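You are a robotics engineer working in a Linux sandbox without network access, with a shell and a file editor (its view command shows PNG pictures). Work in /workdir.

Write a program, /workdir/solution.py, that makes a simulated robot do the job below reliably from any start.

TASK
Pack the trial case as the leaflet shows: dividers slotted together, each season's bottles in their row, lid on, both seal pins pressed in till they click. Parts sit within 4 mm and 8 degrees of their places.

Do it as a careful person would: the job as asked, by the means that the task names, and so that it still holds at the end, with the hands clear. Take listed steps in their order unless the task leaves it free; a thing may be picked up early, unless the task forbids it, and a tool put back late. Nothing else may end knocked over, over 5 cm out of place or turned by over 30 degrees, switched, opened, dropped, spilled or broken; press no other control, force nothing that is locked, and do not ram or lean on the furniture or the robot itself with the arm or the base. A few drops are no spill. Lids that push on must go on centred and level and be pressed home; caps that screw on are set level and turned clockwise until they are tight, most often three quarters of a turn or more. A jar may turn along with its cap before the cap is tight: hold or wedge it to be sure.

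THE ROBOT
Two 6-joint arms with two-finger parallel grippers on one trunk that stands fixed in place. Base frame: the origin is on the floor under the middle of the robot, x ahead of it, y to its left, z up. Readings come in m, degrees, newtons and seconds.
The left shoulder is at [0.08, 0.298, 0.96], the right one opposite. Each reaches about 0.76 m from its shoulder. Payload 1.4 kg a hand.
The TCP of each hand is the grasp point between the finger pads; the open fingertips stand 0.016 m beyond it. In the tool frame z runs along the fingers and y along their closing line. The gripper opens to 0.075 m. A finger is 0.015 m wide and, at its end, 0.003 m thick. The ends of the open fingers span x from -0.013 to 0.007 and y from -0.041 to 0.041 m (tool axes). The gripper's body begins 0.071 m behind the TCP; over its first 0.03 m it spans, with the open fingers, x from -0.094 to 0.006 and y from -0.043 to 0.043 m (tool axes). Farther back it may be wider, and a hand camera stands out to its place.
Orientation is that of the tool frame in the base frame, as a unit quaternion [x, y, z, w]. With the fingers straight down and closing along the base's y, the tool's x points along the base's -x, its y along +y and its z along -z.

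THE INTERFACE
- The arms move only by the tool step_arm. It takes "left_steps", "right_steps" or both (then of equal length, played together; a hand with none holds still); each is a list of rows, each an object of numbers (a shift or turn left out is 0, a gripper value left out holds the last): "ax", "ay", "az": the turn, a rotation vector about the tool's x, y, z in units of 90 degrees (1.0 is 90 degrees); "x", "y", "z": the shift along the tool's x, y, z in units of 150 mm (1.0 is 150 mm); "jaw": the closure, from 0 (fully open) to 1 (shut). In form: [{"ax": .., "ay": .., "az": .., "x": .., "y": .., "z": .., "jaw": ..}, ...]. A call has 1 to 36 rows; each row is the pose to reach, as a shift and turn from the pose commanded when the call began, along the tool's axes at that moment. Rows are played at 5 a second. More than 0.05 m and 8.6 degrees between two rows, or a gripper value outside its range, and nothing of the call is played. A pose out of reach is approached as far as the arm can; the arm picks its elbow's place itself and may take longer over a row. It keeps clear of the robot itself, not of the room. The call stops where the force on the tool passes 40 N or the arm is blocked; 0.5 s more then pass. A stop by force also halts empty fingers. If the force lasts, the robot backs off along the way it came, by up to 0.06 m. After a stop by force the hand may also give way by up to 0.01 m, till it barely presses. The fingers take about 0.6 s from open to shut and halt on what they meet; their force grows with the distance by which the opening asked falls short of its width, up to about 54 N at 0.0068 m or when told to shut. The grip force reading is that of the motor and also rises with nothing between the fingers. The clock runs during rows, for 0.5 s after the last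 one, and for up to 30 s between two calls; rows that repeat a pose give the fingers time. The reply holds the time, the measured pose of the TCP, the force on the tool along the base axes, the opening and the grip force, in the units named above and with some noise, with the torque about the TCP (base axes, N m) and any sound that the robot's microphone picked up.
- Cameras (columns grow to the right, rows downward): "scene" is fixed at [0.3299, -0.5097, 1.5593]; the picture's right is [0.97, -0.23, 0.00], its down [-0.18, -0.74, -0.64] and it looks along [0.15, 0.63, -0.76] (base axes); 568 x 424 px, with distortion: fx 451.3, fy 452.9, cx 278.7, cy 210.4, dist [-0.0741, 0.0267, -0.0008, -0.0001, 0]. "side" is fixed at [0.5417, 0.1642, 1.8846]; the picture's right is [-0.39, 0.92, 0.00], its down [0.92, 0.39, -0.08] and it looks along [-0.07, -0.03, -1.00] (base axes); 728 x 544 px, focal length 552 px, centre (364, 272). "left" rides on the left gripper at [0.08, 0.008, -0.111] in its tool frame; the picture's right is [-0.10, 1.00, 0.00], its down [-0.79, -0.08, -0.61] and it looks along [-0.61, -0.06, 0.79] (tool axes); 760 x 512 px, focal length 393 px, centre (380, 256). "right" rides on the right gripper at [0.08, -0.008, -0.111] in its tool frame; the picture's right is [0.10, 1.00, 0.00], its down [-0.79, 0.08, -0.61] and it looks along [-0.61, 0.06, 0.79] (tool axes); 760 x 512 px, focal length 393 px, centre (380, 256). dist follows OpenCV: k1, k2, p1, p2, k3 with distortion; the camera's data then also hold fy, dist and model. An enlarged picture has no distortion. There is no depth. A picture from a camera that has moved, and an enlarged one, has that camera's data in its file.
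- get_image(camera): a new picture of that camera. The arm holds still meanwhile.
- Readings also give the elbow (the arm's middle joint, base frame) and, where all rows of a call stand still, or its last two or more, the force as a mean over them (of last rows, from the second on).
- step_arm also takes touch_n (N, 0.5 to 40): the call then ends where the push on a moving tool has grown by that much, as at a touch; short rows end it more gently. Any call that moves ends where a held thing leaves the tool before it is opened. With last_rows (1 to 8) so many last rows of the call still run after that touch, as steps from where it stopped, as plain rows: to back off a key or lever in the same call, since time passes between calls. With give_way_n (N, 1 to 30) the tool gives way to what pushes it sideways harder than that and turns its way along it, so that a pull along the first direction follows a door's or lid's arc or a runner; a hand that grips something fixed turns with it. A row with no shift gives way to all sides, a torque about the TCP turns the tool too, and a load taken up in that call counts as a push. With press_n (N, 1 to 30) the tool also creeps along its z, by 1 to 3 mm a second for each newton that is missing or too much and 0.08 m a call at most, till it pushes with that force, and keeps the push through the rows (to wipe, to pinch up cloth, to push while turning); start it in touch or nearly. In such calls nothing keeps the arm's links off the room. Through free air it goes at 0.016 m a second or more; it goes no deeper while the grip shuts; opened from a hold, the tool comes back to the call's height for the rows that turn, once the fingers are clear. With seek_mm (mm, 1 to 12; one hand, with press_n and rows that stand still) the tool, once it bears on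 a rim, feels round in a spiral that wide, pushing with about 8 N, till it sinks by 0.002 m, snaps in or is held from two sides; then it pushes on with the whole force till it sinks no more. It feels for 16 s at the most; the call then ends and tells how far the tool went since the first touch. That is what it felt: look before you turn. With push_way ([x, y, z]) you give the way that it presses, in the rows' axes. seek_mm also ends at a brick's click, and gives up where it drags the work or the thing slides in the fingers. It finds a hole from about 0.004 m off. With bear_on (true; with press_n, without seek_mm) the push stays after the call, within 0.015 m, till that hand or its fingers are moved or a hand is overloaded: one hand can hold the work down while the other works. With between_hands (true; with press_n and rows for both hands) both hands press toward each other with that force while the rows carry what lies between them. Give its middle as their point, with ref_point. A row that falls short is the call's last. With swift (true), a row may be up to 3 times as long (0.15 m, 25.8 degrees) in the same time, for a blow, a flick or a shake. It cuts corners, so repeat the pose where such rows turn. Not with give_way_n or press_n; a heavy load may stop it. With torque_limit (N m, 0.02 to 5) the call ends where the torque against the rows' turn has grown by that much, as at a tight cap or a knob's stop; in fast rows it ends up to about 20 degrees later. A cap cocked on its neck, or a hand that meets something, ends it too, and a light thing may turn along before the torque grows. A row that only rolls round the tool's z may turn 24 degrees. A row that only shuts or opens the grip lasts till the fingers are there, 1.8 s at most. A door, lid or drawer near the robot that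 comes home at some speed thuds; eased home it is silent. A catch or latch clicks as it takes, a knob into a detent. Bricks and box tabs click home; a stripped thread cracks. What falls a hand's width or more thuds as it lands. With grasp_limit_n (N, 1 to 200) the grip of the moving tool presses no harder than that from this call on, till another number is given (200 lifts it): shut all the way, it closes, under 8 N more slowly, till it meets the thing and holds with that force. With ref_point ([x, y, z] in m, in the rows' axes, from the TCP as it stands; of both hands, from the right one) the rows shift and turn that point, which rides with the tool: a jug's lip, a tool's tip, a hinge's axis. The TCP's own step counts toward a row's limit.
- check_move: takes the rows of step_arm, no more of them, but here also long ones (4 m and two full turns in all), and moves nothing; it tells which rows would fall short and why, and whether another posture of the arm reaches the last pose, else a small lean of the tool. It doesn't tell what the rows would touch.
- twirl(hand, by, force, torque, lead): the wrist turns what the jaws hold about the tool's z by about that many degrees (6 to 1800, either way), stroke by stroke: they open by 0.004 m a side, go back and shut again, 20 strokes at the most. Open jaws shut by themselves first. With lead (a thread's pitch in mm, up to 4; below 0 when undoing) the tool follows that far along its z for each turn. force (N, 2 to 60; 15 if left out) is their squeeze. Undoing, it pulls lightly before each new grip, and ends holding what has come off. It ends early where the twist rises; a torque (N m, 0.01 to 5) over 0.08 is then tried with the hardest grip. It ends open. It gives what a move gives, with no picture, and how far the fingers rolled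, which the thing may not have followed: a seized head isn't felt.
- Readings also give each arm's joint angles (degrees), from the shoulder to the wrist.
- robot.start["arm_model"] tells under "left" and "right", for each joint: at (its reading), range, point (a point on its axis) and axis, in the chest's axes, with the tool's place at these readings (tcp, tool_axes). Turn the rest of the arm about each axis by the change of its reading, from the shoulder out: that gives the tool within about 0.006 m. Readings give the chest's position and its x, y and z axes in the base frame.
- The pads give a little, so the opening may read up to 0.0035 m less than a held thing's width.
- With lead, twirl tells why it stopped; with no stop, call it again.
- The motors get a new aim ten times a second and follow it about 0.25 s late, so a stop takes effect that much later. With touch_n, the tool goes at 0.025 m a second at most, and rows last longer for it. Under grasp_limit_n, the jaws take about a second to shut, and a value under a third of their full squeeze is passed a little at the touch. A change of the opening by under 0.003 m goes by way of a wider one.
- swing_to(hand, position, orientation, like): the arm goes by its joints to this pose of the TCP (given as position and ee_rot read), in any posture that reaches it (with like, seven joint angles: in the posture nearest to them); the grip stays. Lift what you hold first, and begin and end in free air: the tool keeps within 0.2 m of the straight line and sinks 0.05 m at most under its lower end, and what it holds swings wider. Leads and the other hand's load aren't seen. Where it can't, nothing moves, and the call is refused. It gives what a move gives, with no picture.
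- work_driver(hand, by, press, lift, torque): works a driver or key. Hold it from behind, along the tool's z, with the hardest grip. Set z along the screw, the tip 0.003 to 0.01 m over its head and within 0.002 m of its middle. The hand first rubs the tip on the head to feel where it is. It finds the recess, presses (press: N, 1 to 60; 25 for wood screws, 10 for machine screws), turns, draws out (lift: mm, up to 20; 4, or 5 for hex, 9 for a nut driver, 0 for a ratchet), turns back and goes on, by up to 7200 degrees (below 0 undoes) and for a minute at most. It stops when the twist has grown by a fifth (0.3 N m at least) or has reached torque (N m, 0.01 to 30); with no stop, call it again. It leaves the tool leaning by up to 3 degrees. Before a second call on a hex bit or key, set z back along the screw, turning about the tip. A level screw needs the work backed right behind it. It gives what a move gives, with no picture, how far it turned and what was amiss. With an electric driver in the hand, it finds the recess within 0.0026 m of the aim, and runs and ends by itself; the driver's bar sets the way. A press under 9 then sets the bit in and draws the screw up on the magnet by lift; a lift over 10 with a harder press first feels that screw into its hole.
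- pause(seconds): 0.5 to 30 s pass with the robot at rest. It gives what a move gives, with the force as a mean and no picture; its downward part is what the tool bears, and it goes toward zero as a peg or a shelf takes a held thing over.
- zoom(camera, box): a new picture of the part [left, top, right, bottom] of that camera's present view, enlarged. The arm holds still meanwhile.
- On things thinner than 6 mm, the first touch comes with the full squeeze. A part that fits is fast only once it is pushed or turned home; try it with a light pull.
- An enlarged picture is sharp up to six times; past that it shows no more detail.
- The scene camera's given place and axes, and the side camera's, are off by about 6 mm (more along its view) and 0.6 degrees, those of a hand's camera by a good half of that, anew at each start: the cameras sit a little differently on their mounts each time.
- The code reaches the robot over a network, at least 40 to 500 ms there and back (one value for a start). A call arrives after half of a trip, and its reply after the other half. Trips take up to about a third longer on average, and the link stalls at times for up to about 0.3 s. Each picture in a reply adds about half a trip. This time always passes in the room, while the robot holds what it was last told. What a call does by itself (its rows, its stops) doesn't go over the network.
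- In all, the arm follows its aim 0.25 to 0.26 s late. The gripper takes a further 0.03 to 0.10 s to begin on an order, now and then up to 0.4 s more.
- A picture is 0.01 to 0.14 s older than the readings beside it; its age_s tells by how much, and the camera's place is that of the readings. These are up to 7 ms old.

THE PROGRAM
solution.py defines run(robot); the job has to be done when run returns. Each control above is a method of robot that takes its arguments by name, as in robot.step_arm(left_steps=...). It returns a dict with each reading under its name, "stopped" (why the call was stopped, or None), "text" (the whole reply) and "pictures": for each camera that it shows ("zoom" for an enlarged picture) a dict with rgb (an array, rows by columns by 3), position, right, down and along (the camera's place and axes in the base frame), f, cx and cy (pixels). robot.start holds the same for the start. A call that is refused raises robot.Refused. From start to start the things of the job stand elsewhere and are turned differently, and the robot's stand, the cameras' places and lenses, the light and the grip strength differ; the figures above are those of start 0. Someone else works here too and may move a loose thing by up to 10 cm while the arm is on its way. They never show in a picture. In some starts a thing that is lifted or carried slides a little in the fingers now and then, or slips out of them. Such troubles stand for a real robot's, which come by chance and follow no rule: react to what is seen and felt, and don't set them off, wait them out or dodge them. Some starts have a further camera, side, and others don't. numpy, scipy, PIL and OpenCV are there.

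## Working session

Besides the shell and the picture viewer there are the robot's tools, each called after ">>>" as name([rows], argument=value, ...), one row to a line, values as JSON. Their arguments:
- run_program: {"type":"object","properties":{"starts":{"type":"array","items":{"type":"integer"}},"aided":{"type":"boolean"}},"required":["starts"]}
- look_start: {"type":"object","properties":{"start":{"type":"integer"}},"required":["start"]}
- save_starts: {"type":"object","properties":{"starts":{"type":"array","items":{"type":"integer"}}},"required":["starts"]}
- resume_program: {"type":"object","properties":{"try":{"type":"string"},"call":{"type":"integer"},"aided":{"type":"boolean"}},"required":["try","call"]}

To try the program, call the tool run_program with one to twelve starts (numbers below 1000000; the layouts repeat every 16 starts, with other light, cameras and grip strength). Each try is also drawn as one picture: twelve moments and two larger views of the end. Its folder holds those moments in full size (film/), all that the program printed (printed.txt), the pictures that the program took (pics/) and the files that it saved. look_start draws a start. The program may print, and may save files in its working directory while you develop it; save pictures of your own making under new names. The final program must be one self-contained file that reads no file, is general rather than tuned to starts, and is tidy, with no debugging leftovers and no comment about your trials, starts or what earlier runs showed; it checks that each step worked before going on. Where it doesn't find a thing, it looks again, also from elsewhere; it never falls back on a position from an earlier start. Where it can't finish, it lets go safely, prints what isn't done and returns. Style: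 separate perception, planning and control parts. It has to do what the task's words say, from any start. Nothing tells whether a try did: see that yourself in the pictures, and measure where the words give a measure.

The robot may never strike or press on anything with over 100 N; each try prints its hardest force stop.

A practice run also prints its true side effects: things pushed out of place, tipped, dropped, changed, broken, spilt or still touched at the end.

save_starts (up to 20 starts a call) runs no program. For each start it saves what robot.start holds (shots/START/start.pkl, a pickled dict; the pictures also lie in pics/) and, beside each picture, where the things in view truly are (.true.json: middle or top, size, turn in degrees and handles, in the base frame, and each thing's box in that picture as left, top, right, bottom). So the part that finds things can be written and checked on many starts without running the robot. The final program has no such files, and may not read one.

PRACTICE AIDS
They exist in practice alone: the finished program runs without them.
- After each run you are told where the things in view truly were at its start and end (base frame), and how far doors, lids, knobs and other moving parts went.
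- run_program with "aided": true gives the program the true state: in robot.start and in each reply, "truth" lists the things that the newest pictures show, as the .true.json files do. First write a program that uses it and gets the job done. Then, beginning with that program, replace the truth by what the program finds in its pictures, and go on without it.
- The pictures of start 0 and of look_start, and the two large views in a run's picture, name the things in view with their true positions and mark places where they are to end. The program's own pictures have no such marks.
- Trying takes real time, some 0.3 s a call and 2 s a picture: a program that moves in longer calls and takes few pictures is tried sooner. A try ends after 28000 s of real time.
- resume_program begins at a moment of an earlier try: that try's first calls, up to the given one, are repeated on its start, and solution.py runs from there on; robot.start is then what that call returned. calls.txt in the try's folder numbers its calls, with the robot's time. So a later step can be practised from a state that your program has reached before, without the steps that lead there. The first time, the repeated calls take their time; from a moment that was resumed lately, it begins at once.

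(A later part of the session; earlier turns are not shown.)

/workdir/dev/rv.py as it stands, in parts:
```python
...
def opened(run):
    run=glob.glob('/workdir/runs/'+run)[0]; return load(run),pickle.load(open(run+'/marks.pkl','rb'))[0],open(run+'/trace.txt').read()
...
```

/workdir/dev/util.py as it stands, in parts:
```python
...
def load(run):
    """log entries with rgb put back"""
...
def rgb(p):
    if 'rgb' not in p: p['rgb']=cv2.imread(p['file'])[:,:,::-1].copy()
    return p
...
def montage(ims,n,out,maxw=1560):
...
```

```bash
cd /workdir && cat src/c_models.py
```

```text
# ======================================================================================
# Models: the hand
# ======================================================================================

FULL_OPENING = 75 * MM
FINGERS_DOWN = np.diag([-1.0, 1.0, -1.0])
DRAG_OPENING = 50 * MM
PAD_CORNER = np.array([6 * MM, DRAG_OPENING / 2, 15 * MM])
CAMERA = np.array([80, 0, -111]) * MM
GAZE = np.array([-np.sin(23 * DEG), 0, np.cos(23 * DEG)])  # the camera's clearest line of sight past the fingers


def hand_axes(yaw=0.0, tilt=0.0):
    """Tool axes with the fingers down, then swung ahead by tilt and headed along yaw (degrees)."""
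    return rot(yaw * DEG * EZ) @ rot(-tilt * DEG * EY) @ FINGERS_DOWN


def mirrored(points, side):
    """Points of the left gripper as they are on this side: the right gripper is its mirror image."""
    return np.array(points, float) * [1, 1 if side == "left" else -1, 1]


def finger_shape(side, opening):
    """The gripper's contour as its own camera sees it, in the tool frame."""
    w = opening / 2 / MM
    lines = [((6.6, -w - 24.9, -57), (6.6, -w - 24.9, -62)), ((6.6, w + 24.9, -57), (6.6, w + 24.9, -68))]
    for s in (-1, 1):
        lines += [((6, s * (w + 3.43), 12), (6, s * (w + 6.79), -7)),
                  ((6, s * (w + 8.35), -14), (6.6, s * (w + 19.43), -42)),
                  ((6, s * (w + 0.8), 14.3), (6, s * (w + 2), 14.3))]
        if s < 0 or w > 12:
            lines.append(((-12.65, s * (w - 0.08), 6), (-45, s * (w + 1.98), -30)))
    if w > 30:
        lines += [((6.6, w - 29, -65), (6.6, w - 12, -65)), ((-0.7, -19, -71.6), (-0.7, 0, -71.6)),
                  ((2, -w - 24.9, -63.4), (-28, -w - 24.9, -63.4)), ((2, w + 24.9, -70.7), (-26, w + 24.9, -70.7))]
    if w < 4:
        lines.append(((-0.7, 30, -71.6), (-0.7, 38, -71.6)))
    shape = Shape(1.8)
    for line in lines:
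        shape.line(*mirrored(line, side), EX, EX)
    return shape


def gripper_bodies(side, opening):
    """Corners of convex pieces that cover the gripper in its camera's picture, in the tool frame."""
    w = opening / 2 / MM
    tip = [(6, 0, 15), (6, 3, 15), (-6, 0, 15), (-6, 3, 15)]
    knee = [(6, 0, -12), (6, 8, -12), (-29, 0, -12), (-29, 8, -12)]
    root = [(x, y, z) for x in (6.6, -68) for y in (0, 25) for z in (-54, -71)]
    bodies = [(np.array(piece) + [0, w, 0]) * [1, s, 1] for s in (-1, 1) for piece in (tip + knee, knee + root)]
    bodies += [corners((-10, w - 35, -72), (6.6, w + 25, -65)), corners((-94, -42, -101), (0, 42, -71))]
    return [mirrored(body, side) * MM for body in bodies]


def hand_balls(side, opening):
    """Middles and radii of balls that cover the fingers, the gripper and its camera, in the tool frame."""
    w = opening / 2 / MM
    sections = [(15, -6, 3), (9, -11, 4), (3, -15, 5), (-4, -22, 6.5), (-12, -29, 8), (-21, -37, 11),
                (-30, -45, 15), (-42, -56, 20), (-54, -76, 25), (-64, -94, 25)]
    balls = [(x, s * (w + y), z, 0) for z, back, thickness in sections for s in (-1, 1)
             for x, y in ((6, 0), (6, thickness), (back / 2, thickness), (back, thickness), (back, 0))]
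    balls += [(x, y, -86, 17) for x in (-8, -44, -80) for y in (-30, 0, 30)]
    balls += [(-44, 0, z, 32) for z in (-115, -145, -175)]
    balls += [(x, 8, -127, 8) for x in range(0, 71, 14)] + [(87, 8, -124, 22)]
    return mirrored(np.array(balls)[:, :3], side) * MM, np.array(balls)[:, 3] * MM


# ======================================================================================
# Models: the case and its parts. Origins lie in the middle of the underside, long sides along y.
# ======================================================================================

BENCH = 0.74
BENCH_AREA = (0.18, -0.65), (0.86, 0.80)
CHEST = box((-75, -443, 800), (166, 443, 865))
PITCH = 46
SEASONS = "green", "yellow", "red", "blue"  # the rows of bottles as the leaflet shows them, from left to right


@dataclass(eq=False)
class Kind:
    """A sort of thing: its outline, its bulk, and how it is handled."""
    name: str
    shape: object
    blocks: list
    width: float = 0.0  # between the pads
    slack: float = 0.0  # how much wider the fingers open around it
    grips: np.ndarray = None  # tool frames in its own frame
    rise: float = 0.0  # height over its place in the case at which it is free to move sideways
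    mouth: float = 0.0  # height over that place at which the case begins to guide it
    force: float = 4.0  # the push beyond which it counts as caught on its way in
    weight: float = 0.0
    symmetries: np.ndarray = field(default_factory=lambda: spins([0, 180]))
    swivels: tuple = (0,)  # degrees by which the closing fingers may turn it on the bench
    scatter: tuple = (6, 6, 3)  # millimetres by which it may stand off the place where it was found
    probes: np.ndarray = None  # points that show its colour

    @property
    def bulk(self):
        """Points on its blocks."""
        lattice = np.array(list(itertools.product((-1, 0, 1), (-1, -0.5, 0, 0.5, 1), (-1, 1))))
        return np.vstack([carry(block.frame, lattice * (block.half - 0.2 * block.radius * (EX + EY)))
                          for block in self.blocks])


@dataclass(eq=False)
class Part:
    """A thing on the bench, with the frame at which it was last seen or held."""
    kind: Kind
    frame: np.ndarray
    colour: str = None
    packed: bool = False
    clicked: bool = False

    @property
    def blocks(self):
        return [block.moved(self.frame) for block in self.kind.blocks]

    @property
    def middle(self):
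        return self.blocks[0].frame[:3, 3]

    def rests_at(self, goal):
        """Whether it sits at the goal frame, as nearly as the cameras can tell."""
        upright = self.frame[:3, 2] @ goal[:3, 2]
        if self.kind is PIN:
            miss = self.frame[:3, 3] - goal[:3, 3]
            return norm(miss[:2]) < 4.5 * MM and miss[2] < 5 * MM and upright > np.cos(20 * DEG)
        return norm((self.middle - Part(self.kind, goal).middle) * [1, 1, 1.2]) < 5 * MM and upright > np.cos(8 * DEG)


def grips(points, tilts, depths=(7,)):
    """Tool frames that close along x and bring the pads, at a depth beyond the TCP, to one of the points."""
    return np.array([pose(np.array(point) * MM, hand_axes(90, tilt)) @ pose(np.array([2, 0, -depth]) * MM)
                     for point in points for tilt in tilts for depth in depths])


def rings(*circles):
    return np.vstack([radius * circle(6) + height * EZ for radius, height in circles]) * MM


def case_kind():
    """The open case: its walls, the ledge and ears that bear the lid, and the ribs that guide the dividers."""
    shape, blocks = Shape(), []
    for s in (-1, 1):
        for out, along, inner, outer, half in ((s * EX, EY, 67.5, 71.5, 89), (s * EY, EX, 90.5, 94.6, 66)):
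            for edge, face, radius in ((inner, -out, 0.65), (outer, out, 1.9)):
                middle = edge * out + 65.5 * EZ
                shape.line(middle - half * along, middle + half * along, EZ, face, radius)
            shape.fill(inner * out - (half + 5) * along, outer * out + (half + 5) * along + 65.1 * EZ, 0.8)
            blocks.append(box(inner * out - (half + 8) * along, (outer + 3) * out + (half + 8) * along + 65.5 * EZ))
        ear = (-15.9, s * 94.6, 46.1), (15.9, s * 134.85, 53.5)
        blocks.append(box(*ear))
        shape.box(*ear)
        shape.box((s * 71.5, -99.1, 49.4), (s * 75.85, 99.1, 54))
        shape.box((-71.5, s * 94.6, 49.4), (71.5, s * 99.1, 54))
        shape.hole((0, s * 122.05, 53.5), 3.37)
        for t in (-1, 1):
            shape.line((s * 71.5, t * 94.6, 13), (s * 71.5, t * 94.6, 47), s * EX, t * EY, 5)
            for gap, face in ((1.9 * t, -t), (5.05 * t, t)):
                for x in (-PITCH / 2, PITCH / 2):
                    shape.line((x + gap, s * 86.5, 13), (x + gap, s * 86.5, 55), -s * EY, face * EX)
                for y in (-PITCH, 0, PITCH):
                    shape.line((s * 63.5, y + gap, 13), (s * 63.5, y + gap, 55), -s * EX, face * EY)
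    shape.line((-71.5, -60, 9.7), (-71.5, 60, 9.7), -EX, -EX)
    return Kind("case", shape, blocks + [box((-85, -108, 0), (85, 108, 10))])


def divider_kind(name, half, slots, slot_span, grip_places):
    """A card that reaches from -half to half, with slots at these places and between these heights."""
    shape = Shape(3)
    teeth = np.reshape([-half] + [slot + s * 1.9 for slot in slots for s in (-1, 1)] + [half], (-1, 2))
    toothed, plain = (56, 0) if slot_span[1] == 56 else (0, 56)
    for s in (-1, 1):
        x = 1.5 * s
        shape.line((x, 3 - half, plain), (x, half - 3, plain), s * EX, np.sign(plain - 28) * EZ)
        for a, b in teeth:
            shape.line((x, a + 3, toothed), (x, b - 3, toothed), s * EX, np.sign(toothed - 28) * EZ)
            for y, face in ((a, -EY), (b, EY)):
                low, high = (0, 56) if abs(y) == half else slot_span
                shape.line((x, y, low + 4), (x, y, high - 4), s * EX, face)
    for a, b in teeth:
        shape.fill((-1.5, a, 0), (1.5, b, 56))
    return Kind(name, shape, [box((-1.5, -half, 0), (1.5, half, 56))], 3 * MM, 14 * MM,
                grips([(0, y, 46) for y in grip_places], range(-10, 61, 5)), 70 * MM, 61 * MM, force=8,
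                scatter=(4, 1.5, 1.5))


def rack_kind():
    """The rack, outlined with the dividers that it holds."""
    shape = Shape(6)
    for x, kind in RACK_SLOTS:
        half = kind.blocks[0].half[1] / MM
        shape.box((x - 1.5, -half, 6), (x + 1.5, half, 62))
    shape.fill((-88, -45, 0), (88, 45, 22))
    return Kind("rack", shape, [box((-92, -45, 0), (92, 45, 22))])


def holder_kind():
    """The wooden block with two holes for the pins."""
    shape = Shape(3)
    body = (-18, -50, 0), (18, 50, 18)
    shape.box(*body)
    for y in (-28, 28):
        shape.hole((0, y, 18), 3.4)
    return Kind("pin holder", shape, [box(*body)])


def lid_kind():
    """The lid with its handle and its two pierced ears."""
    shape = Shape()
    pieces = [((-75.4, -98.75, 0), (75.4, 98.75, 55.5), 1), ((-9.1, -40.1, 55.5), (9.1, 40.1, 75.7), 3.6)]
    for s in (-1, 1):
        pieces.append(((-16, s * 98.75, 0), (16, s * 135.2, 3.6), 0))
        shape.hole((0, s * 122.2, 3.6), 4.6)
    for piece in pieces:
        shape.box(*piece)
    return Kind("lid", shape, [box(*piece[:2]) for piece in pieces], 18 * MM, 57 * MM,
                grips([(0, y, 70) for y in (-24, -12, 0, 12)], range(0, 71, 5)), 58 * MM, 12 * MM,
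                weight=1.9, swivels=(0, -15, 15, -30, 30, -45, 45))


def closed_case_kind():
    """The case with its lid on, drawn finely about the holes for the pins."""
    shape = Shape(6)
    shape.box((-75.5, -98.8, 49.4), (75.5, 98.8, 109), 1)
    shape.box((-9.1, -40.1, 109), (9.1, 40.1, 129.3), 3.6)
    shape.step = 1.5
    for s in (-1, 1):
        shape.box((-16, s * 98.8, 46.1), (16, s * 135, 57.3))
        shape.hole((0, s * 122.1, 57.3), 4.6)
    return Kind("case", shape, [])


def leaflet_kind():
    """The leaflet's board, which leans back from its lower edge."""
    shape = Shape(8)
    outline = [(0, -205, 5), (0, 205, 5), (145, 205, 278), (145, -205, 278)]
    for start, end in zip(outline, outline[1:] + outline[:1]):
        shape.line(start, end, EZ, -EX)
    board = Block(pose(np.array([72, 0, 141]) * MM, rot(28 * DEG * EY)), np.array([10, 215, 165]) * MM)
    return Kind("leaflet", shape, [board])


CASE = case_kind()
LONG = divider_kind("long divider", 90, (-PITCH, 0, PITCH), (28, 56), (-25, 21))
SHORT = divider_kind("short divider", 67, (-PITCH / 2, PITCH / 2), (0, 28), (-5, 0, 4))
RACK_SLOTS = (-72, SHORT), (-36, SHORT), (0, SHORT), (36, LONG), (72, LONG)
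RACK = rack_kind()
HOLDER = holder_kind()
LID = lid_kind()
CLOSED_CASE = closed_case_kind()
LEAFLET = leaflet_kind()
BOTTLE = Kind("bottle", Round([(15.5, 0), (18, 1.3), (20, 4.2), (20, 66.3), (17.7, 70.2), (10.2, 78.7), (10.2, 81.8),
                               (13, 82), (13, 96.5), (11.5, 98)]),
              [cylinder(20, 0, 73), cylinder(13, 73, 98)], 26 * MM, 13 * MM,
              grips([(0, 0, 91)], [-90, *range(-60, 71, 5), 90]), 105 * MM, 56 * MM, force=5, weight=1.2,
              symmetries=spins(range(0, 360, 15)), probes=rings((9, 97), (10, 85), (16, 68)))
PIN = Kind("pin", Round([(1.35, 0), (2.77, 2.9), (2.77, 13), (8.36, 13.01), (8.36, 29.6), (7.95, 30.6), (7, 31)], 1.2),
           [cylinder(8.4, 13, 31), cylinder(2.8, 0, 13)], 17 * MM, 6 * MM,
           grips([(0, 0, 23)], range(-180, 180, 5), (7, 11)), 62 * MM, 11 * MM, force=5,
           symmetries=spins(range(0, 360, 15)), probes=rings((4.5, 27), (4.5, 17)))

STANDS = {PIN: (HOLDER, [(0, -28, 6), (0, 28, 6)]),
          **{kind: (RACK, [(x, 0, 6) for x, _ in RACK_SLOTS]) for kind in (LONG, SHORT)}}
FLOOR = 4.2
PIN_CATCH = 47.5  # a pin's tip rests 2.3 mm higher before it clicks, and as much lower afterwards
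LID_PLACE = pose(53.8 * MM * EZ)
PACKING_ORDER = (
    [(LONG, None, pose(np.array([x, 0, FLOOR]) * MM)) for x in (PITCH / 2, -PITCH / 2)]
    + [(SHORT, None, pose(np.array([0, y, FLOOR]) * MM) @ spins(90)) for y in (-PITCH, 0, PITCH)]
    + [(BOTTLE, colour, pose(np.array([x, (1.5 - row) * PITCH, FLOOR]) * MM))
       for row, colour in enumerate(SEASONS) for x in (PITCH, 0, -PITCH)]
    + [(LID, None, LID_PLACE)]
    + [(PIN, "orange", pose(np.array([0, y, PIN_CATCH]) * MM)) for y in (122.5, -122.5)])
```

```bash
cd /workdir && cat src/h_control.py; cat dev/rec.py dev/e5.py dev/rv.py dev/tr.sh dev/build.sh
```

```text
# ======================================================================================
# Control
# ======================================================================================


class Mishap(Exception):
    """A step went wrong; it may be tried again."""


class Missing(Mishap):
    """A part isn't where it should be, and has to be looked for."""

    def __init__(self, part, what):
        super().__init__(f"the {part.kind.name} {what}")
        self.part = part


class Arm:
    """One arm with its gripper and camera. Tool frames are true ones; readings and commands are the motors' own."""

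    ROCKING = np.outer([0.7, -0.7, 0.6, -0.5, 0.4, -0.3, 0.2, -0.1, 0], [0.8, 1, -1, 1, 1, 1]) * DEG

    def __init__(self, robot, side, readings):
        self.robot, self.side, self.readings = robot, side, readings
        self.linkage = Linkage(robot.start, side)
        self.calibration = Calibration(self.linkage)
        self.command = self.reading
        self.mount = inverse(self.reading) @ View(robot.start["pictures"][side]).pose
        self.load = None
        self.hold = np.eye(4)

    def read(self, name):
        return self.readings[f"{self.side}_{name}"]

    @property
    def reading(self):
        return pose(self.read("position"), Rotation.from_quat(self.read("ee_rot")).as_matrix())

    @property
    def tool(self):
        return self.calibration.true(self.reading)

    @property
    def opening(self):
        return self.read("width")

    @property
    def load_points(self):
        """Points on the held part's bulk, in the tool frame."""
        return carry(self.hold, self.load.kind.bulk)

    @property
    def weight(self):
        return self.load.kind.weight if self.load else 0.0

    @property
    def push(self):
        """The force with which hand and load bear down."""
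        return self.read("wrist_force")[2] + self.weight

    def aim(self, tools):
        return self.linkage.within_reach(self.calibration.aim(tools))

    def bearing(self, readings, force):
        """The commands at which the arm comes to these readings while it bears down with a force."""
        return self.linkage.within_reach(nudged(readings, (self.weight - force) * self.linkage.give(readings)))

    def play(self, commands, opening=None):
        """Sends the commanded frames as rows, and notes what became of the load."""
        stops = [self.command, *commands]
        frames = [frame for a, b in zip(stops, stops[1:]) for frame in between(a, b, 48 * MM, 8.4 * DEG)] + stops[-1:]
        for first in range(0, len(frames), 36):
            chunk = np.array(frames[first:first + 36])
            steps = inverse(self.command) @ chunk
            numbers = np.c_[steps[:, :3, 3] / 0.15, rotvec(steps[:, :3, :3]) / (90 * DEG)]
            rows = [dict(zip(("x", "y", "z", "ax", "ay", "az"), row)) for row in numbers.tolist()]
            if opening is not None:
                rows[0]["jaw"] = float(np.clip(1 - opening / FULL_OPENING, 0, 1))
            try:
                reply = self.robot.step_arm(**{f"{self.side}_steps": rows})
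            except self.robot.Refused as refusal:
                raise Mishap(f"the {self.side} arm refused a move: {refusal}") from refusal
            self.readings.update(reply)
            self.command = self.reading if reply["stopped"] else chunk[-1]
            part = self.load
            if part and self.opening < 0.25 * part.kind.width:
                self.load = None
                raise Missing(part, "left the fingers")
            if part:
                part.frame = self.tool @ self.hold
                part.clicked |= any(sound in str(reply.get("heard")) for sound in ("snap", "click"))
            if reply["stopped"]:
                raise Mishap(f"the {self.side} arm {reply['stopped']}")

    def follow(self, tools, opening=None):
        """Moves through free air."""
        aims = self.aim(np.array(tools))
        self.play(self.bearing(aims, 0), opening)
        lag = twist_to(self.reading, aims[-1])
        if norm(lag[:3]) > 14 * MM or norm(lag[3:]) > 3 * DEG:
            self.command = self.reading

    def head_for(self, tool, step=10 * MM):
        """Goes straight for the frame, allowing for how far the arm now rests off its command."""
        goal = self.linkage.within_reach(nudged(self.command, twist_to(self.reading, self.aim(tool))))
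        self.play(between(self.command, goal, step, 3 * DEG))

    def miss(self, tool):
        """How far the hand is off the frame. Its height matters less."""
        return norm(twist_to(self.tool, tool) * [1, 1, 0.5, 0.08, 0.08, 0.08])

    def settle(self, tool):
        """Brings the hand onto the frame by small corrections, unless it meets something. Tells if it got there."""
        for _ in range(5):
            if self.miss(tool) > 1.3 * MM and self.push < 7:
                self.head_for(tool, 6 * MM)
        return self.miss(tool) < 5.5 * MM

    def hover(self, tool, tolerance=1.3 * MM):
        """Brings the hand onto the frame in free air. Rocking the joints, less and less, cancels their friction."""
        self.head_for(tool)
        command = self.bearing(self.aim(tool), 0)
        for _ in range(3):
            if self.miss(tool) > tolerance:
                self.play(self.linkage.within_reach(self.linkage.tools(self.linkage.joints(command) + self.ROCKING)))
                command = self.linkage.within_reach(nudged(command, twist_to(self.reading, self.aim(tool))))

    def rise(self, height):
        self.follow(between(self.tool, shifted(self.tool, height * EZ), 10 * MM))

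    def relax(self):
        """Takes the strain out of the arm where it is."""
        self.play(between(self.command, self.bearing(self.reading, self.weight), 15 * MM))

    def lower(self, tool, force, stage):
        """Goes down past the frame in stages, till something bears the hand. Gives the height that is left."""
        for _ in range(14):
            left = self.tool[2, 3] - tool[2, 3]
            self.head_for(pose(tool[:3, 3] + max(left - stage, -4 * MM) * EZ, self.tool[:3, :3]), 5 * MM)
            left = self.tool[2, 3] - tool[2, 3]
            if left < -MM or self.push > min(force, 1.8 + 0.8 * max(left, 0) / MM):
                break
        return left

    def insert(self, tool, asides, force):
        """Lowers the load into its seat, and tells if it went in.

        Where it catches at the mouth, it is tried a little aside; where it binds deeper in, it is left to find its way.
        """
        mouth = self.load.kind.mouth
        for aside in asides:
            seat = shifted(tool, aside)
            self.hover(shifted(seat, (mouth + 5 * MM) * EZ))
            for _ in range(3):
                height = self.lower(seat, force, min(14 * MM, 0.4 * mouth))
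                if height < 4.5 * MM:
                    return True
                if height > 0.65 * mouth:
                    break
                self.relax()
                seat = shifted(self.tool, (tool - self.tool)[2, 3] * EZ)
            self.rise(max(mouth - height, 0) + 4 * MM)
        return False

    def press_home(self):
        """Bears straight down on the load, harder and harder till it clicks."""
        seat = self.reading
        for _ in range(10):
            drift = twist_to(self.reading, seat) * [1, 1, 0, 1, 1, 1]
            self.play([nudged(self.command, 0.7 * drift - 3.5 * self.linkage.give(seat))])
            if self.load.clicked or self.push > 28 or seat[2, 3] - self.reading[2, 3] > 9 * MM:
                break

    def slide(self, shift, force):
        """Draws the fingertips along while they bear down with a force."""
        way = [self.reading] * 3 + between(self.reading, shifted(self.reading, shift), 6 * MM)
        self.play(self.bearing(np.array(way), force))
        self.relax()

    def set_fingers(self, opening):
        self.play([self.command], opening)

    def release(self):
        """Opens the fingers a little and lifts them off the load."""
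        self.relax()
        kind, self.load = self.load.kind, None
        self.set_fingers(kind.width + min(kind.slack, 14 * MM))
        self.rise(40 * MM)

    def look(self):
        view = View(self.robot.get_image(camera=self.side)["pictures"][self.side])
        view.reading, view.opening = self.reading, self.opening
        return self.placed(view)

    def close_up(self, view, point):
        """An enlarged picture about a point of the view that the hand has just taken."""
        half = view.size / 2 / np.clip(norm(view.eye - point) / 0.07, 1, 6)
        middle = np.clip(view.project(point), half, view.size - half)
        frame = np.r_[middle - half, middle + half].astype(int).tolist()
        near = View(self.robot.zoom(camera=self.side, box=frame)["pictures"]["zoom"])
        scale = near.f / view.f
        near.pose, near.covariance = view.pose, view.covariance
        near.hidden = cv2.warpAffine(view.hidden, np.c_[scale * np.eye(2), near.centre - scale * view.centre],
                                     near.size.tolist(), flags=cv2.INTER_NEAREST)
        return near

    def placed(self, view):
        """The hand's view with its true camera pose and with the gripper masked out."""
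        tool, doubt = self.calibration.true(view.reading), self.calibration.doubt(view.reading)
        self.set_camera(view, tool, doubt @ doubt.T)
        view.hidden[:] = 0
        for body in gripper_bodies(self.side, view.opening):
            view.hide(carry(tool, body))
        return view

    def set_camera(self, view, tool, covariance):
        view.pose = tool @ self.mount
        carried = twist_map(tool[:3, 3], pose(view.eye))
        view.covariance = carried @ covariance @ carried.T
import pickle, time, functools, traceback, io, base64, zlib
np.set_printoptions(precision=1,suppress=True,linewidth=220)
U=np.diag(spread(1,1))
TRACE=[]; REC=[None]; MARKS={}; FITS=[]; JOB=[None]
def note(*a):
    r=REC[0]; TRACE.append(f"[{len(r.log)-1+r.base} {r.clock:.0f}s] "+' '.join(str(round(x,2)) if isinstance(x,float) else str(x) for x in a))
class Rec:
    def __init__(s,robot):
        s._r=robot; s.log=[]; s.base=0; s.start=robot.start; s.Refused=robot.Refused; s.clock=0; s._add('start',{},robot.start); REC[0]=s
    def _add(s,n,k,r):
        d={a:b for a,b in r.items() if a!='pictures'}; s.clock=r.get('clock',s.clock)
        for c,p in r.get('pictures',{}).items(): p['id']=(len(s.log),c)
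        d['pictures']={c:{a:b for a,b in p.items() if a!='rgb'} for c,p in r.get('pictures',{}).items()}
        s.log.append((n,k,d))
    def __getattr__(s,n):
        f=getattr(s._r,n)
        def g(**k):
            r=f(**k); s._add(n,k,r)
            if r.get('stopped'): note('STOP',r['stopped'])
            for a in r:
                if 'sound' in a or 'heard' in a: note('SOUND',r[a])
            return r
        return g
    def save(s):
        pickle.dump(s.log,open('log.pkl','wb')); pickle.dump((MARKS,FITS),open('marks.pkl','wb')); open('trace.txt','w').write('\n'.join(TRACE)+'\n')
def freeze(job):
    names={id(v):k for k,v in globals().items() if isinstance(v,Kind) or isinstance(v,type) and v.__module__==Kind.__module__}; names[id(job.robot)]='ROBOT'
    class P(pickle.Pickler):
        def persistent_id(s,o): return names.get(id(o))
        def reducer_override(s,o): return (object.__new__,(type(o),),o.__dict__) if id(type(o)) in names else NotImplemented
    for k in ('pictures','truth'): job.arms[0].readings.pop(k,None)
    b=io.BytesIO(); P(b).dump(job); return zlib.compress(b.getvalue())
def thaw(blob,robot):
    class Q(pickle.Unpickler):
        def persistent_load(s,k): return robot if k=='ROBOT' else globals()[k]
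    return Q(io.BytesIO(zlib.decompress(blob))).load()
def mark(job,name):
    r=REC[0]; MARKS[name]=(len(r.log)-1+r.base,freeze(job)); note('MARK',name)
def spy(owner,name,show=None,before=None):
    old=owner[name] if isinstance(owner,dict) else getattr(owner,name)
    def new(*a,**k):
        if before: before(*a,**k)
        r=old(*a,**k)
        if show: show(r,*a,**k)
        return r
    owner.__setitem__(name,new) if isinstance(owner,dict) else setattr(owner,name,new)
def fs(f): return f"{f.twist/U} sup {f.support:.2f} n {f.shown}"
def rel(T): T=inverse(JOB[0].case.frame)@T; return np.r_[T[:3,3]/MM,rotvec(T[:3,:3])/DEG]
def desc(T):
    R=T[:3,:3]; hd=np.cross(R[:,1],EZ); return f"h{np.degrees(np.arctan2(hd[1],hd[0])):.0f} t{np.degrees(np.arctan2(R[:,2]@unit(hd),-R[2,2])):.0f}"
def caller(): return [f.name for f in traceback.extract_stack(limit=8) if f.name not in('new','<lambda>','caller','on_fit','<listcomp>')][-1]
def on_fit(r,part,views,*a,**k):
    c=caller()
    if c not in('best_rest','find_by_outline'):
        note('fit',len(FITS),c,part.kind.name,fs(r[1]),'at',rel(r[0])); FITS.append((part.kind.name,r[0],[(v.id,v.pose) for v in views],JOB[0].case.frame))
spy(View,'__init__',lambda r,v,p:setattr(v,'id',p.get('id')))
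spy(Job,'__init__',lambda r,j,*a:JOB.__setitem__(0,j))
spy(Mishap,'__init__',before=lambda e,*a:note('MISHAP',*a))
spy(globals(),'fit_part',on_fit)
spy(globals(),'fit_camera',lambda r,*a,**k:note('cam',a[0].id[1],fs(r)))
spy(globals(),'search_edges',lambda r,*a,**k:caller()=='fit_mount' and note('mount',fs(r)))
spy(globals(),'find_by_outline',lambda r,*a,**k:note('outline',a[0].name,r[0].frame[:3,3]/MM,rotvec(r[0].frame[:3,:3])/DEG,fs(r[1])))
spy(globals(),'find_by_colour',lambda r,*a,**k:note('colour',*[f"{p.colour}{rel(p.frame)[:3].round().astype(int)}" for p in r]))
spy(Arm,'head_for',lambda r,a,T,*x,**k:note(' go',caller(),a.side,'miss',twist_to(T,a.tool)/U,'lag',twist_to(a.command,a.reading)[:3]/MM,'F',np.array(a.read('wrist_force')),k or ''))
spy(Arm,'set_fingers',lambda r,a,o,*x,**k:note(' fingers',o/MM,a.opening/MM,a.read('finger_force')))
spy(Job,'grasp',before=lambda j,m:note('PICK',m.part.kind.name,m.part.colour,m.arm.side,m.cost,rel(m.part.frame)[:3],desc(m.part.frame@m.approach),'->',rel(m.goal)[:3],desc(m.goal@inverse(m.hold)),'' if m.final else 'ASIDE'))
spy(Job,'advance',before=lambda j:mark(j,len(MARKS)))
spy(Job,'recover',before=lambda j,m:mark(j,len(MARKS)))
spy(Job,'sight',lambda r,j,p,*a,**k:note('SIGHT',caller(),p.kind.name,rel(p.frame) if r else 'NO'))
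spy(Arm,'slide',lambda r,a,*x:note('SLID',x[0]/MM,rel(a.tool)[:3]),lambda a,*x:note('SLIDE',desc(a.tool),rel(a.tool)[:3]))
spy(Arm,'play',lambda r,a,*x,**k:caller()=='hover' and note(' rock',a.side))
spy(Arm,'hover',lambda r,a,T,*x:note(' go hovered',a.side,'miss',twist_to(T,a.tool)/U,'F',np.array(a.read('wrist_force'))))
spy(Arm,'lower',lambda r,a,*x:note('LOWER',r/MM,'push',a.push))
spy(Arm,'play',lambda r,a,*x,**k:caller() in('press_home','slide') and note(' press',rel(a.tool)[:3],a.push,np.array(a.read('wrist_force'))))
real_run=run
def run(robot):
    robot=Rec(robot); t=time.time(); c=time.process_time()
    try: main(robot)
    except Exception: note(traceback.format_exc()); print(traceback.format_exc().splitlines()[-1][-90:])
    finally: note('real',time.time()-t,'cpu',time.process_time()-c); robot.save()
def resumed(robot):
    robot.base,blob=STATE; job=JOB[0]=thaw(base64.b64decode(blob),robot); return job
STATE=None
def main(robot):
    if STATE:
        job=resumed(robot); job.pack(); job.withdraw()
    else: real_run(robot)
    print('mishaps',sum('MISHAP' in t for t in TRACE)); JOB[0].scene_view()
"""rebuilds views of a run from its marks: job_at(run,call), view_at(run,call)"""
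from ba import *
import sol, io, zlib, types, functools, re
np.set_printoptions(precision=1,suppress=True,linewidth=220)
@functools.cache
def opened(run):
    run=glob.glob('/workdir/runs/'+run)[0]; return load(run),pickle.load(open(run+'/marks.pkl','rb'))[0],open(run+'/trace.txt').read()
def job_at(run,call):
    log,M,_=opened(run); n,b=max((m for m in M.values() if m[0]<=call),key=lambda m:m[0])
    class Q(pickle.Unpickler):
        def persistent_load(s,k): return None if k=='ROBOT' else getattr(sol,k)
    job=Q(io.BytesIO(zlib.decompress(b))).load()
    for i in range(n,call+1): job.arms[0].readings.update({k:v for k,v in log[i][2].items() if k!='pictures'})
    return job
def view_at(run,call,job=None):
    log=opened(run)[0]; job=job or job_at(run,call); (cam,p),=log[call][2]['pictures'].items()
    for i in range(max(call-4,0),call+1): job.arms[0].readings.update({k:v for k,v in log[i][2].items() if k!='pictures'})
    arm=job.arms[cam=='right']; v=View(rgb(p)); v.reading,v.opening=arm.reading,arm.opening; return job,arm,arm.placed(v)
def calls(run,pat): return [int(m[1]) for m in re.finditer(r'\[(\d+) \d+s\] '+pat,opened(run)[2])]
#!/bin/bash
# tr.sh run from to [regex to drop]
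awk -v a=$2 -v b=$3 '{n=substr($1,2)+0; if(n>=a&&n<=b) print}' /workdir/runs/$1/trace.txt | grep -vE "${4:-^$}" | sed -E 's/ +/ /g; s/\[ /[/g; s/ \]/]/g; s/ [0-9]+s\]/]/' | cut -c1-200
#!/bin/bash
# usage: build.sh [extra dev file]
cd /workdir
python3 - "$@" <<'P'
import sys,glob
parts=[open(f).read().strip('\n') for f in sorted(glob.glob('src/*.py'))+sys.argv[1:]]
open('solution.py','w').write('\n\n\n'.join(parts)+'\n')
open('dev/sol.py','w').write('\n\n\n'.join(parts[:len(parts)-len(sys.argv[1:])])+'\n')
P
```

```bash
cd /workdir && dev/tr.sh 030_start92 490 510; echo ----; dev/tr.sh 030_start83 520 545; cat dev/ev.py
```

```text
[490] go lower left miss [0. -0.6 -0.3 0. 0. 0.] lag [-2.2 1.9 -3.5] F [1.3 0.5 -1.] 
[491] go lower left miss [0.2 -0.3 3.9 -0. -0. 0.] lag [-2. 1.6 0.5] F [1.7 -0.6 0.7] 
[491] LOWER -0.11 push 2.6
[493] fingers 32.0 32.6 0.1
[495] cam right [-0.2 0.2 -0.1 0. 0.1 0.2] sup 0.93 n 146
[496] cam left [0. 0. 0. 0. 0. 0.] sup 0.00 n 0
[496] fit 89 locate lid [-1.1 -0. -0.6 -0.2 0.5 0.3] sup 0.89 n 286 at [-1.9 -0.5 53.1 -0.2 -0.3 -179.8]
[496] fit 90 locate lid [0.6 0.1 0.4 -0.1 0.2 -0.5] sup 0.83 n 160 at [-1.3 -0.4 53.5 0.3 0.4 179.6]
[496] SIGHT place lid [-1.6 -0.5 53.3 0.2 0.4 179.9]
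[496] MARK 18
[496] PICK pin orange left 4.18 [154.9 -70.3 0.] h-75 t50 -> [0. 122.5 47.5] h-31 t50 
[498] cam left [0.5 0.2 -0.9 0. -0.1 -0.] sup 0.60 n 40
[499] fit 91 locate pin [1.6 1.4 -3.4 -0.1 0.2 -0.] sup 0.94 n 93 at [156.5 -68.9 -3.4 -0.1 0.2 0.7]
[499] SIGHT grasp pin [156.5 -68.9 -3.1 -0.1 0.2 0.7]
[500] go hover left miss [-1. 0. -2.2 0.1 0.1 0.1] lag [0.4 -0.2 3.1] F [-8.7 1.7 2.] 
[500] go hovered left miss [-1. 0. -2.2 0.1 0.1 0.1] F [-8.7 1.7 2.]
[501] go settle left miss [-0.8 -1.7 -0.3 -0.1 0.3 -0.2] lag [-0.5 -1.8 2.8] F [-0.5 -0.3 1.] 
[502] go settle left miss [-0.2 -0.3 -0.5 -0.1 0.3 0.] lag [-0.7 -2.1 2.3] F [-3. 1. 0.3] 
[503] fingers 0.0 0.0 41.8
[504] fingers 23.0 23.0 0.1
[504] MISHAP the pin isn't between the fingers
[504] MARK 19
[504] MARK 20
[507] cam left [0.7 0.1 0.1 -0. -0.1 0.1] sup 0.93 n 97
[510] cam right [0.7 0.4 0.8 0.2 -0.2 -0.1] sup 0.79 n 294
[510] fit 92 find_among pin [0. 0. 0. 0. 0. 0.] sup 0.00 n 0 at [0. 122.5 47.5 0. 0. 0.]
[510] fit 93 find_among pin [0. 0. 0. 0. 0. 0.] sup 0.00 n 0 at [-149.9 -28.2 6. 0. 0. 0.1]
[510] fit 94 find_among pin [0. 0. 0. 0. 0. 0.] sup 0.00 n 0 at [-150. 27.8 6. 0. 0. 0.1]
[510] colour orange[155 -70 8]
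[510] PICK pin orange left 4.83 [152.2 -112.5 0.] h-75 t50 -> [0. 122.5 47.5] h-31 t50 
----
[521] fingers 32.0 31.6 0.1
[523] cam right [-0.4 0.2 -0.1 0. 0.2 0.1] sup 0.92 n 152
[524] cam left [0. 0. 0. 0. 0. 0.] sup 0.00 n 0
[524] fit 89 locate lid [-0.7 0. -1.1 0.2 0.8 0.2] sup 0.88 n 294 at [-1.1 -0.5 52.4 -0.8 0.1 -179.4]
[524] fit 90 locate lid [0.3 -0.2 0.4 -0.4 -0.2 -0.5] sup 0.95 n 167 at [-0.6 -1. 52.9 -0.3 -0.4 -179.9]
[524] SIGHT place lid [-0.9 -0.7 52.7 -0.5 -0.2 -179.7]
[524] MARK 18
[524] PICK pin orange left 1.02 [-187. 202.7 0.] h45 t0 -> [0. 122.5 47.5] h75 t0 
[526] cam left [-0.3 -0.7 -0. -0.1 0. -0.2] sup 0.87 n 176
[527] fit 91 locate pin [0.7 19.7 2.7 -0. 0. -0.] sup 0.02 n 58 at [-186.2 222.4 2.7 -0. 0. 0.1]
[527] fit 92 locate pin [-49.8 5.5 -1.1 0. -0. 0.] sup 0.06 n 59 at [-236.7 208.2 -1.1 0. -0. 0.1]
[527] SIGHT grasp pin NO
[527] MISHAP the pin isn't where it was
[527] MARK 19
[527] MARK 20
[530] cam left [0.3 0.4 0.3 -0.1 -0.3 0.3] sup 0.92 n 114
[532] cam left [0.7 1.4 0.4 -0. -0.3 0.1] sup 0.78 n 130
[534] cam left [0.1 0.3 0.6 -0.2 -0.3 -0.] sup 0.85 n 302
[534] fit 93 find_among pin [2.5 1.2 -0.9 0.8 -0.2 -0.] sup 0.29 n 145 at [2.5 124. 46.6 0.8 -0.2 -0.]
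[534] fit 94 find_among pin [-1.1 2.6 -0.9 0. -0.1 -0.] sup 0.34 n 51 at [-151.1 -25.6 5.1 0. -0.1 0.]
[534] fit 95 find_among pin [-0.6 17.6 -1.1 -0.2 0.1 -0.] sup 0.37 n 63 at [-150.6 45.3 4.9 -0.2 0.1 0.]
[534] colour orange[-194 135 31]
[534] PICK pin orange left 1.91 [154. 125.8 0.] h-15 t30 -> [0. 122.5 47.5] h-75 t30 
[536] cam left [1.1 1.2 -0.1 -0. -0. -0.1] sup 0.52 n 16
[537] fit 96 locate pin [0.7 -0.7 -3.7 -0.3 -0.1 -0.] sup 0.95 n 87 at [154.8 125. -3.7 -0.3 -0.1 0.1]
[537] SIGHT grasp pin [154.7 125.1 -3.5 -0.2 -0.1 0.1]
[538] go hover left miss [0.2 0. 1.4 0.1 -0. 0.1] lag [1.5 0.7 5.5] F [0.4 -0.1 1.6] 
[538] go hovered left miss [0.2 0. 1.4 0.1 -0. 0.1] F [0.4 -0.1 1.6]
[539] go settle left miss [0.8 -0. -1.7 0. -0.1 0.1] lag [2.3 0.6 3.9] F [3.9 0. 0.1] 
[540] fingers 0.0 15.4 54.2
[544] cam left [0.5 0.5 0.8 0. -0.1 -0.] sup 0.77 n 274
[545] cam right [-0.3 0.2 0.3 0. -0. 0.1] sup 0.95 n 118
"""ev.py runglob: errors of logged fits against truth (aided runs);  show(run,ids) draws fits"""
from ba import *
import sys,re
np.set_printoptions(precision=1,suppress=True,linewidth=220)
K={k.name:k for k in (LEAFLET,RACK,LID,LONG,SHORT,BOTTLE,PIN,HOLDER,CASE)}
def errors(run):
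    log=load(run); F=pickle.load(open(run+'/marks.pkl','rb'))[1]; s=int(run.split('start')[1].split('_')[0]); tr=open(run+'/trace.txt').read()
    for i,(n,T,V,C) in enumerate(F):
        if n not in('bottle','long divider','short divider'): continue
        m=carry(inverse(C)@T,[0,0,.049 if n=='bottle' else .028])+[*CASES[s%16],.74]
        q=min((np.array(q['centre']) for q in log[V[0][0][0]][2]['truth']),key=lambda c:norm(c-m))
        g=re.search(rf'fit {i} (\S+).*(sup \S+ n \d+)',tr); d=re.findall(r'PICK.*(left|right).*(h\S+ t\S+) ->.*(h\S+ t\S+)',tr[:g.start()])[-1]
        c=re.search(r'SIGHT (\S+)|MISHAP',tr[g.start():])[1]
        if c=='place': c='held' if re.findall(r'fingers (\S+)',tr[:g.start()])[-1]=='0.0' else 'check'
        yield i,n[:5],c,'own' if d[0]==V[0][0][1] else 'obs',d[1 if c=='grasp' else 2],(m-q)/MM,g[2]
def show(run,ids,half=110,k=2,cols=4):
    run=glob.glob('/workdir/runs/'+run)[0]; log=load(run); F=pickle.load(open(run+'/marks.pkl','rb'))[1]; ims=[]
    for i in ids:
        n,T,V,C=F[i]; p=Part(K[n],T)
        for (c,cam),P in V:
            v=View(rgb(log[c][2]['pictures'][cam])); v.pose=P; c=np.clip(v.project(p.blocks[0].frame[:3,3]),half,v.size-half) if half else 0
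            ims.append(draw(v,[p],box=(*(c-half),*(c+half)) if half else None,k=k))
    montage(ims,cols,'/workdir/tmp/a.png')
if __name__=='__main__':
    for run in sorted(glob.glob('/workdir/runs/'+sys.argv[1])):
        for e in errors(run):
            if len(sys.argv)<3 or e[2]==sys.argv[2]: print(*e)
def showcalls(run,a,b,kind='',**k):
    tr=open(glob.glob('/workdir/runs/'+run)[0]+'/trace.txt').read()
    ids=[int(m[2]) for m in re.finditer(r'\[(\d+) \d+s\] fit (\d+) locate '+kind,tr) if a<=int(m[1])<=b]; print(ids); show(run,ids,**k)
```

```bash
cd /workdir/dev && export OMP_NUM_THREADS=1 && cat util.py && grep -n "def draw" -A14 ba.py && python3 - <<'E'
from rv import *
log=opened('030_start92')[0]
ims=[]
for c in (498,499,507,510):
    (cam,p),=log[c][2]['pictures'].items(); ims.append(rgb(p))
montage(ims,2,'/workdir/tmp/a.png')
log=opened('030_start83')[0]
ims=[]
for c in (526,530,532,534):
    (cam,p),=log[c][2]['pictures'].items(); ims.append(rgb(p))
montage(ims,2,'/workdir/tmp/b.png')
E
```

```text
import pickle, glob, json, os, cv2, numpy as np
np.set_printoptions(precision=4,suppress=True,linewidth=220)
def load(run):
    """log entries with rgb put back"""
    log=pickle.load(open(f'{run}/log.pkl','rb'))
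    fs=sorted(glob.glob(f'{run}/pics/*.png'),key=lambda f:int(os.path.basename(f).split('_')[0]))
    first=[f for f in fs if os.path.basename(f).startswith('000_')]
    rest=[f for f in fs if f not in first]
    need=sum(len(d['pictures']) for n,k,d in log[1:])
    rest=rest[len(rest)-need:]
    for i,(n,k,d) in enumerate(log):
        for c,p in d['pictures'].items():
            p['file']=f'{run}/pics/000_{c}.png' if i==0 else rest.pop(0)
    return log
def rgb(p):
    if 'rgb' not in p: p['rgb']=cv2.imread(p['file'])[:,:,::-1].copy()
    return p
def ray(p,u,v):
    d=p['along']+p['right']*(u-p['cx'])/p['f']+p['down']*(v-p['cy'])/p['f']; return d/np.linalg.norm(d)
def onz(p,u,v,z):
    d=ray(p,u,v); return p['position']+d*(z-p['position'][2])/d[2]
def tri(*obs):
    A=np.zeros((3,3)); b=np.zeros(3)
    for p,u,v in obs:
        d=ray(p,u,v); M=np.eye(3)-np.outer(d,d); A+=M; b+=M@p['position']
    return np.linalg.solve(A,b)
def montage(ims,n,out,maxw=1560):
    h=max(i.shape[0] for i in ims); w=max(i.shape[1] for i in ims); P=[]
    for i in ims:
        c=np.zeros((h,w,3),np.uint8); c[:i.shape[0],:i.shape[1]]=i; P.append(c)
    while len(P)%n: P.append(np.zeros((h,w,3),np.uint8))
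    M=np.vstack([np.hstack(P[k:k+n]) for k in range(0,len(P),n)])
    if M.shape[1]>maxw:
        s=maxw/M.shape[1]; M=cv2.resize(M,None,fx=s,fy=s,interpolation=cv2.INTER_AREA)
    cv2.imwrite(out,M)
def crop(f,box,k,gamma=0.6,grid=20):
    im=cv2.imread(f) if isinstance(f,str) else f
    x0,y0,x1,y1=box
    c=cv2.resize(im[y0:y1,x0:x1],None,fx=k,fy=k,interpolation=cv2.INTER_CUBIC)
    c=(255*(c/255.)**gamma).astype(np.uint8)
    if grid:
        for x in range(-(-x0//grid)*grid,x1,grid):
            cv2.putText(c,str(x),(int((x-x0)*k)-10,10),0,0.3,(0,0,255),1)
            for y in range(-(-y0//grid)*grid,y1,grid):
                cv2.circle(c,(int((x-x0)*k),int((y-y0)*k)),1,(0,0,255),-1)
        for y in range(-(-y0//grid)*grid,y1,grid): cv2.putText(c,str(y),(0,int((y-y0)*k)+3),0,0.3,(0,0,255),1)
    return c
19:def draw(view,parts,**kw): return overlay(view,[(Sight(view,p.kind.shape),inverse(view.pose)@p.frame) for p in parts],**kw)
20-def tool(d,h): return pose(d[h+'_position'],Rotation.from_quat(d[h+'_ee_rot']).as_matrix())
21-def shot(s): return pickle.load(open(f'/workdir/shots/{s}/start.pkl','rb'))
22-CASES=[(.53,.2),(.43,.25),(.48,.15),(.48,.15),(.43,.15),(.53,.15),(.53,.1),(.43,.25),(.48,.2),(.53,.15),(.48,.2),(.53,.15),(.48,.15),(.53,.05),(.53,.2),(.53,.15)]
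23-def yaw(T): return np.degrees(np.arctan2(T[1,0],T[0,0]))
24-SETS=[0,1,18,19,20,5,22,24,9,26,27,28,13,30,31]
25-def dataset(s):
26-    import types
27-    d=pickle.load(open(f'/workdir/dev/data/{s}.pkl','rb'))
28-    for p in d['start']['pictures'].values(): rgb(p)
29-    job=Job(types.SimpleNamespace(start=d['start'])); job.arms[0].readings.update(d['last'])
30-    for a,(M,m,c) in zip(job.arms,d['arms']): a.mount,a.calibration.mean,a.calibration.covariance=M,m,c; a.command=a.reading
31-    job.parts+=[Part(CASE,d['parts'][0]),Part(LEAFLET,d['parts'][1])]; job.case=job.parts[0]; views=[]
32-    for p,h,(r,w) in zip(d['pics'],d['sides'],d['readings']):
33-        v=View(rgb(p)); v.reading,v.opening=r,w; views.append(job.arms[h=='right'].placed(v))Traceback (most recent call last):
  File "<stdin>", line 6, in <module>
  File "/workdir/dev/util.py", line 28, in montage
    h=max(i.shape[0] for i in ims); w=max(i.shape[1] for i in ims); P=[]
  File "/workdir/dev/util.py", line 28, in <genexpr>
    h=max(i.shape[0] for i in ims); w=max(i.shape[1] for i in ims); P=[]
          ^^^^^^^
AttributeError: 'dict' object has no attribute 'shape'
```

View /workdir/tmp/a.png

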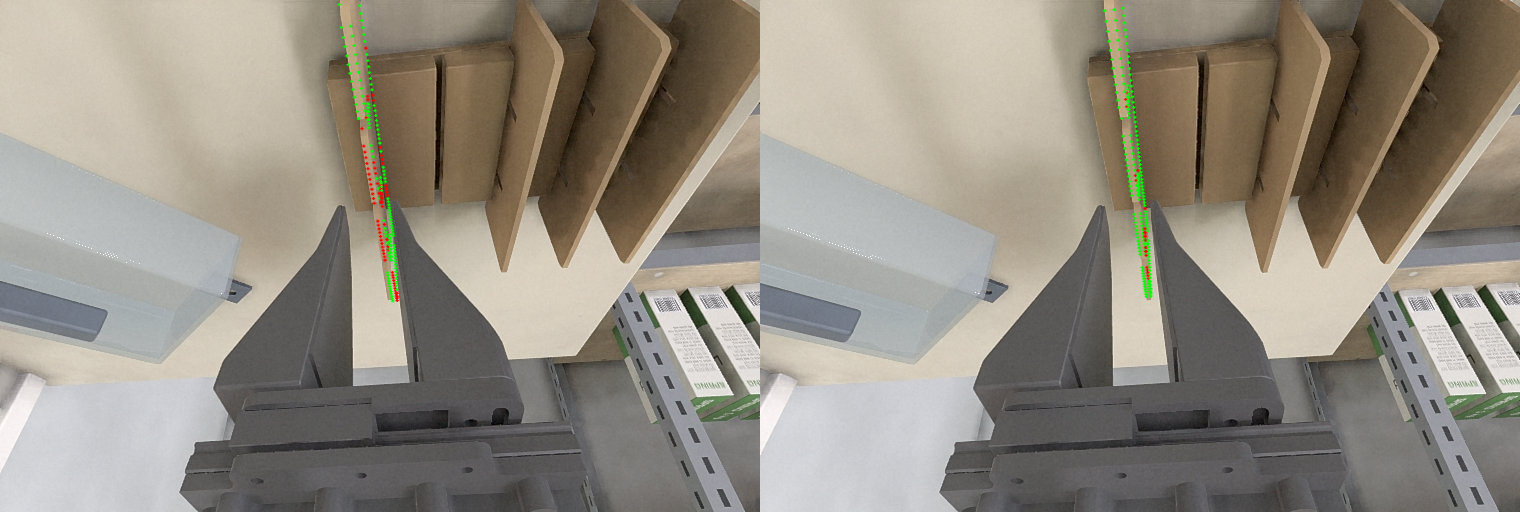

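View /workdir/tmp/b.png

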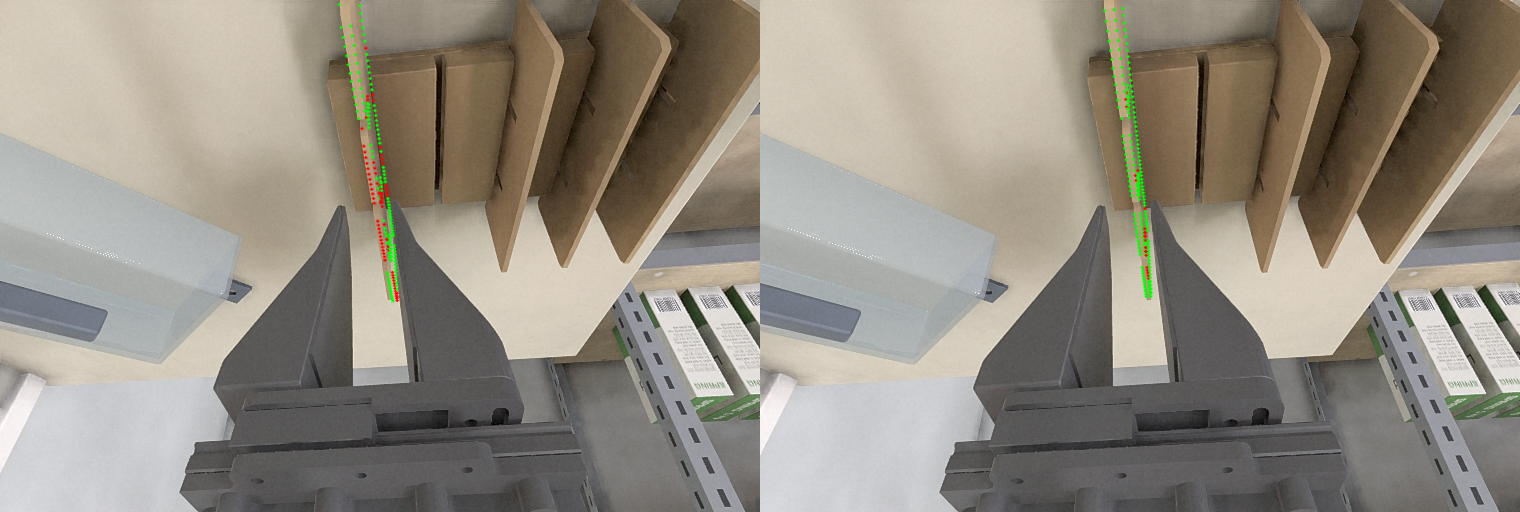

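```bash
cd /workdir/dev && export OMP_NUM_THREADS=1 && cat > pc.py <<'E'
"""pc.py run call... -> tmp/a.png raw pictures of these calls"""
from util import *
import sys
log=load(glob.glob('/workdir/runs/'+sys.argv[1])[0])
montage([cv2.imread(list(log[int(c)][2]['pictures'].values())[0]['file']) for c in sys.argv[3:]],2,'/workdir/tmp/'+sys.argv[2]+'.png')
E
python3 pc.py 030_start92 a 498 499 507 510; python3 pc.py 030_start83 b 526 530 532 534
```

```text
(no output)
```

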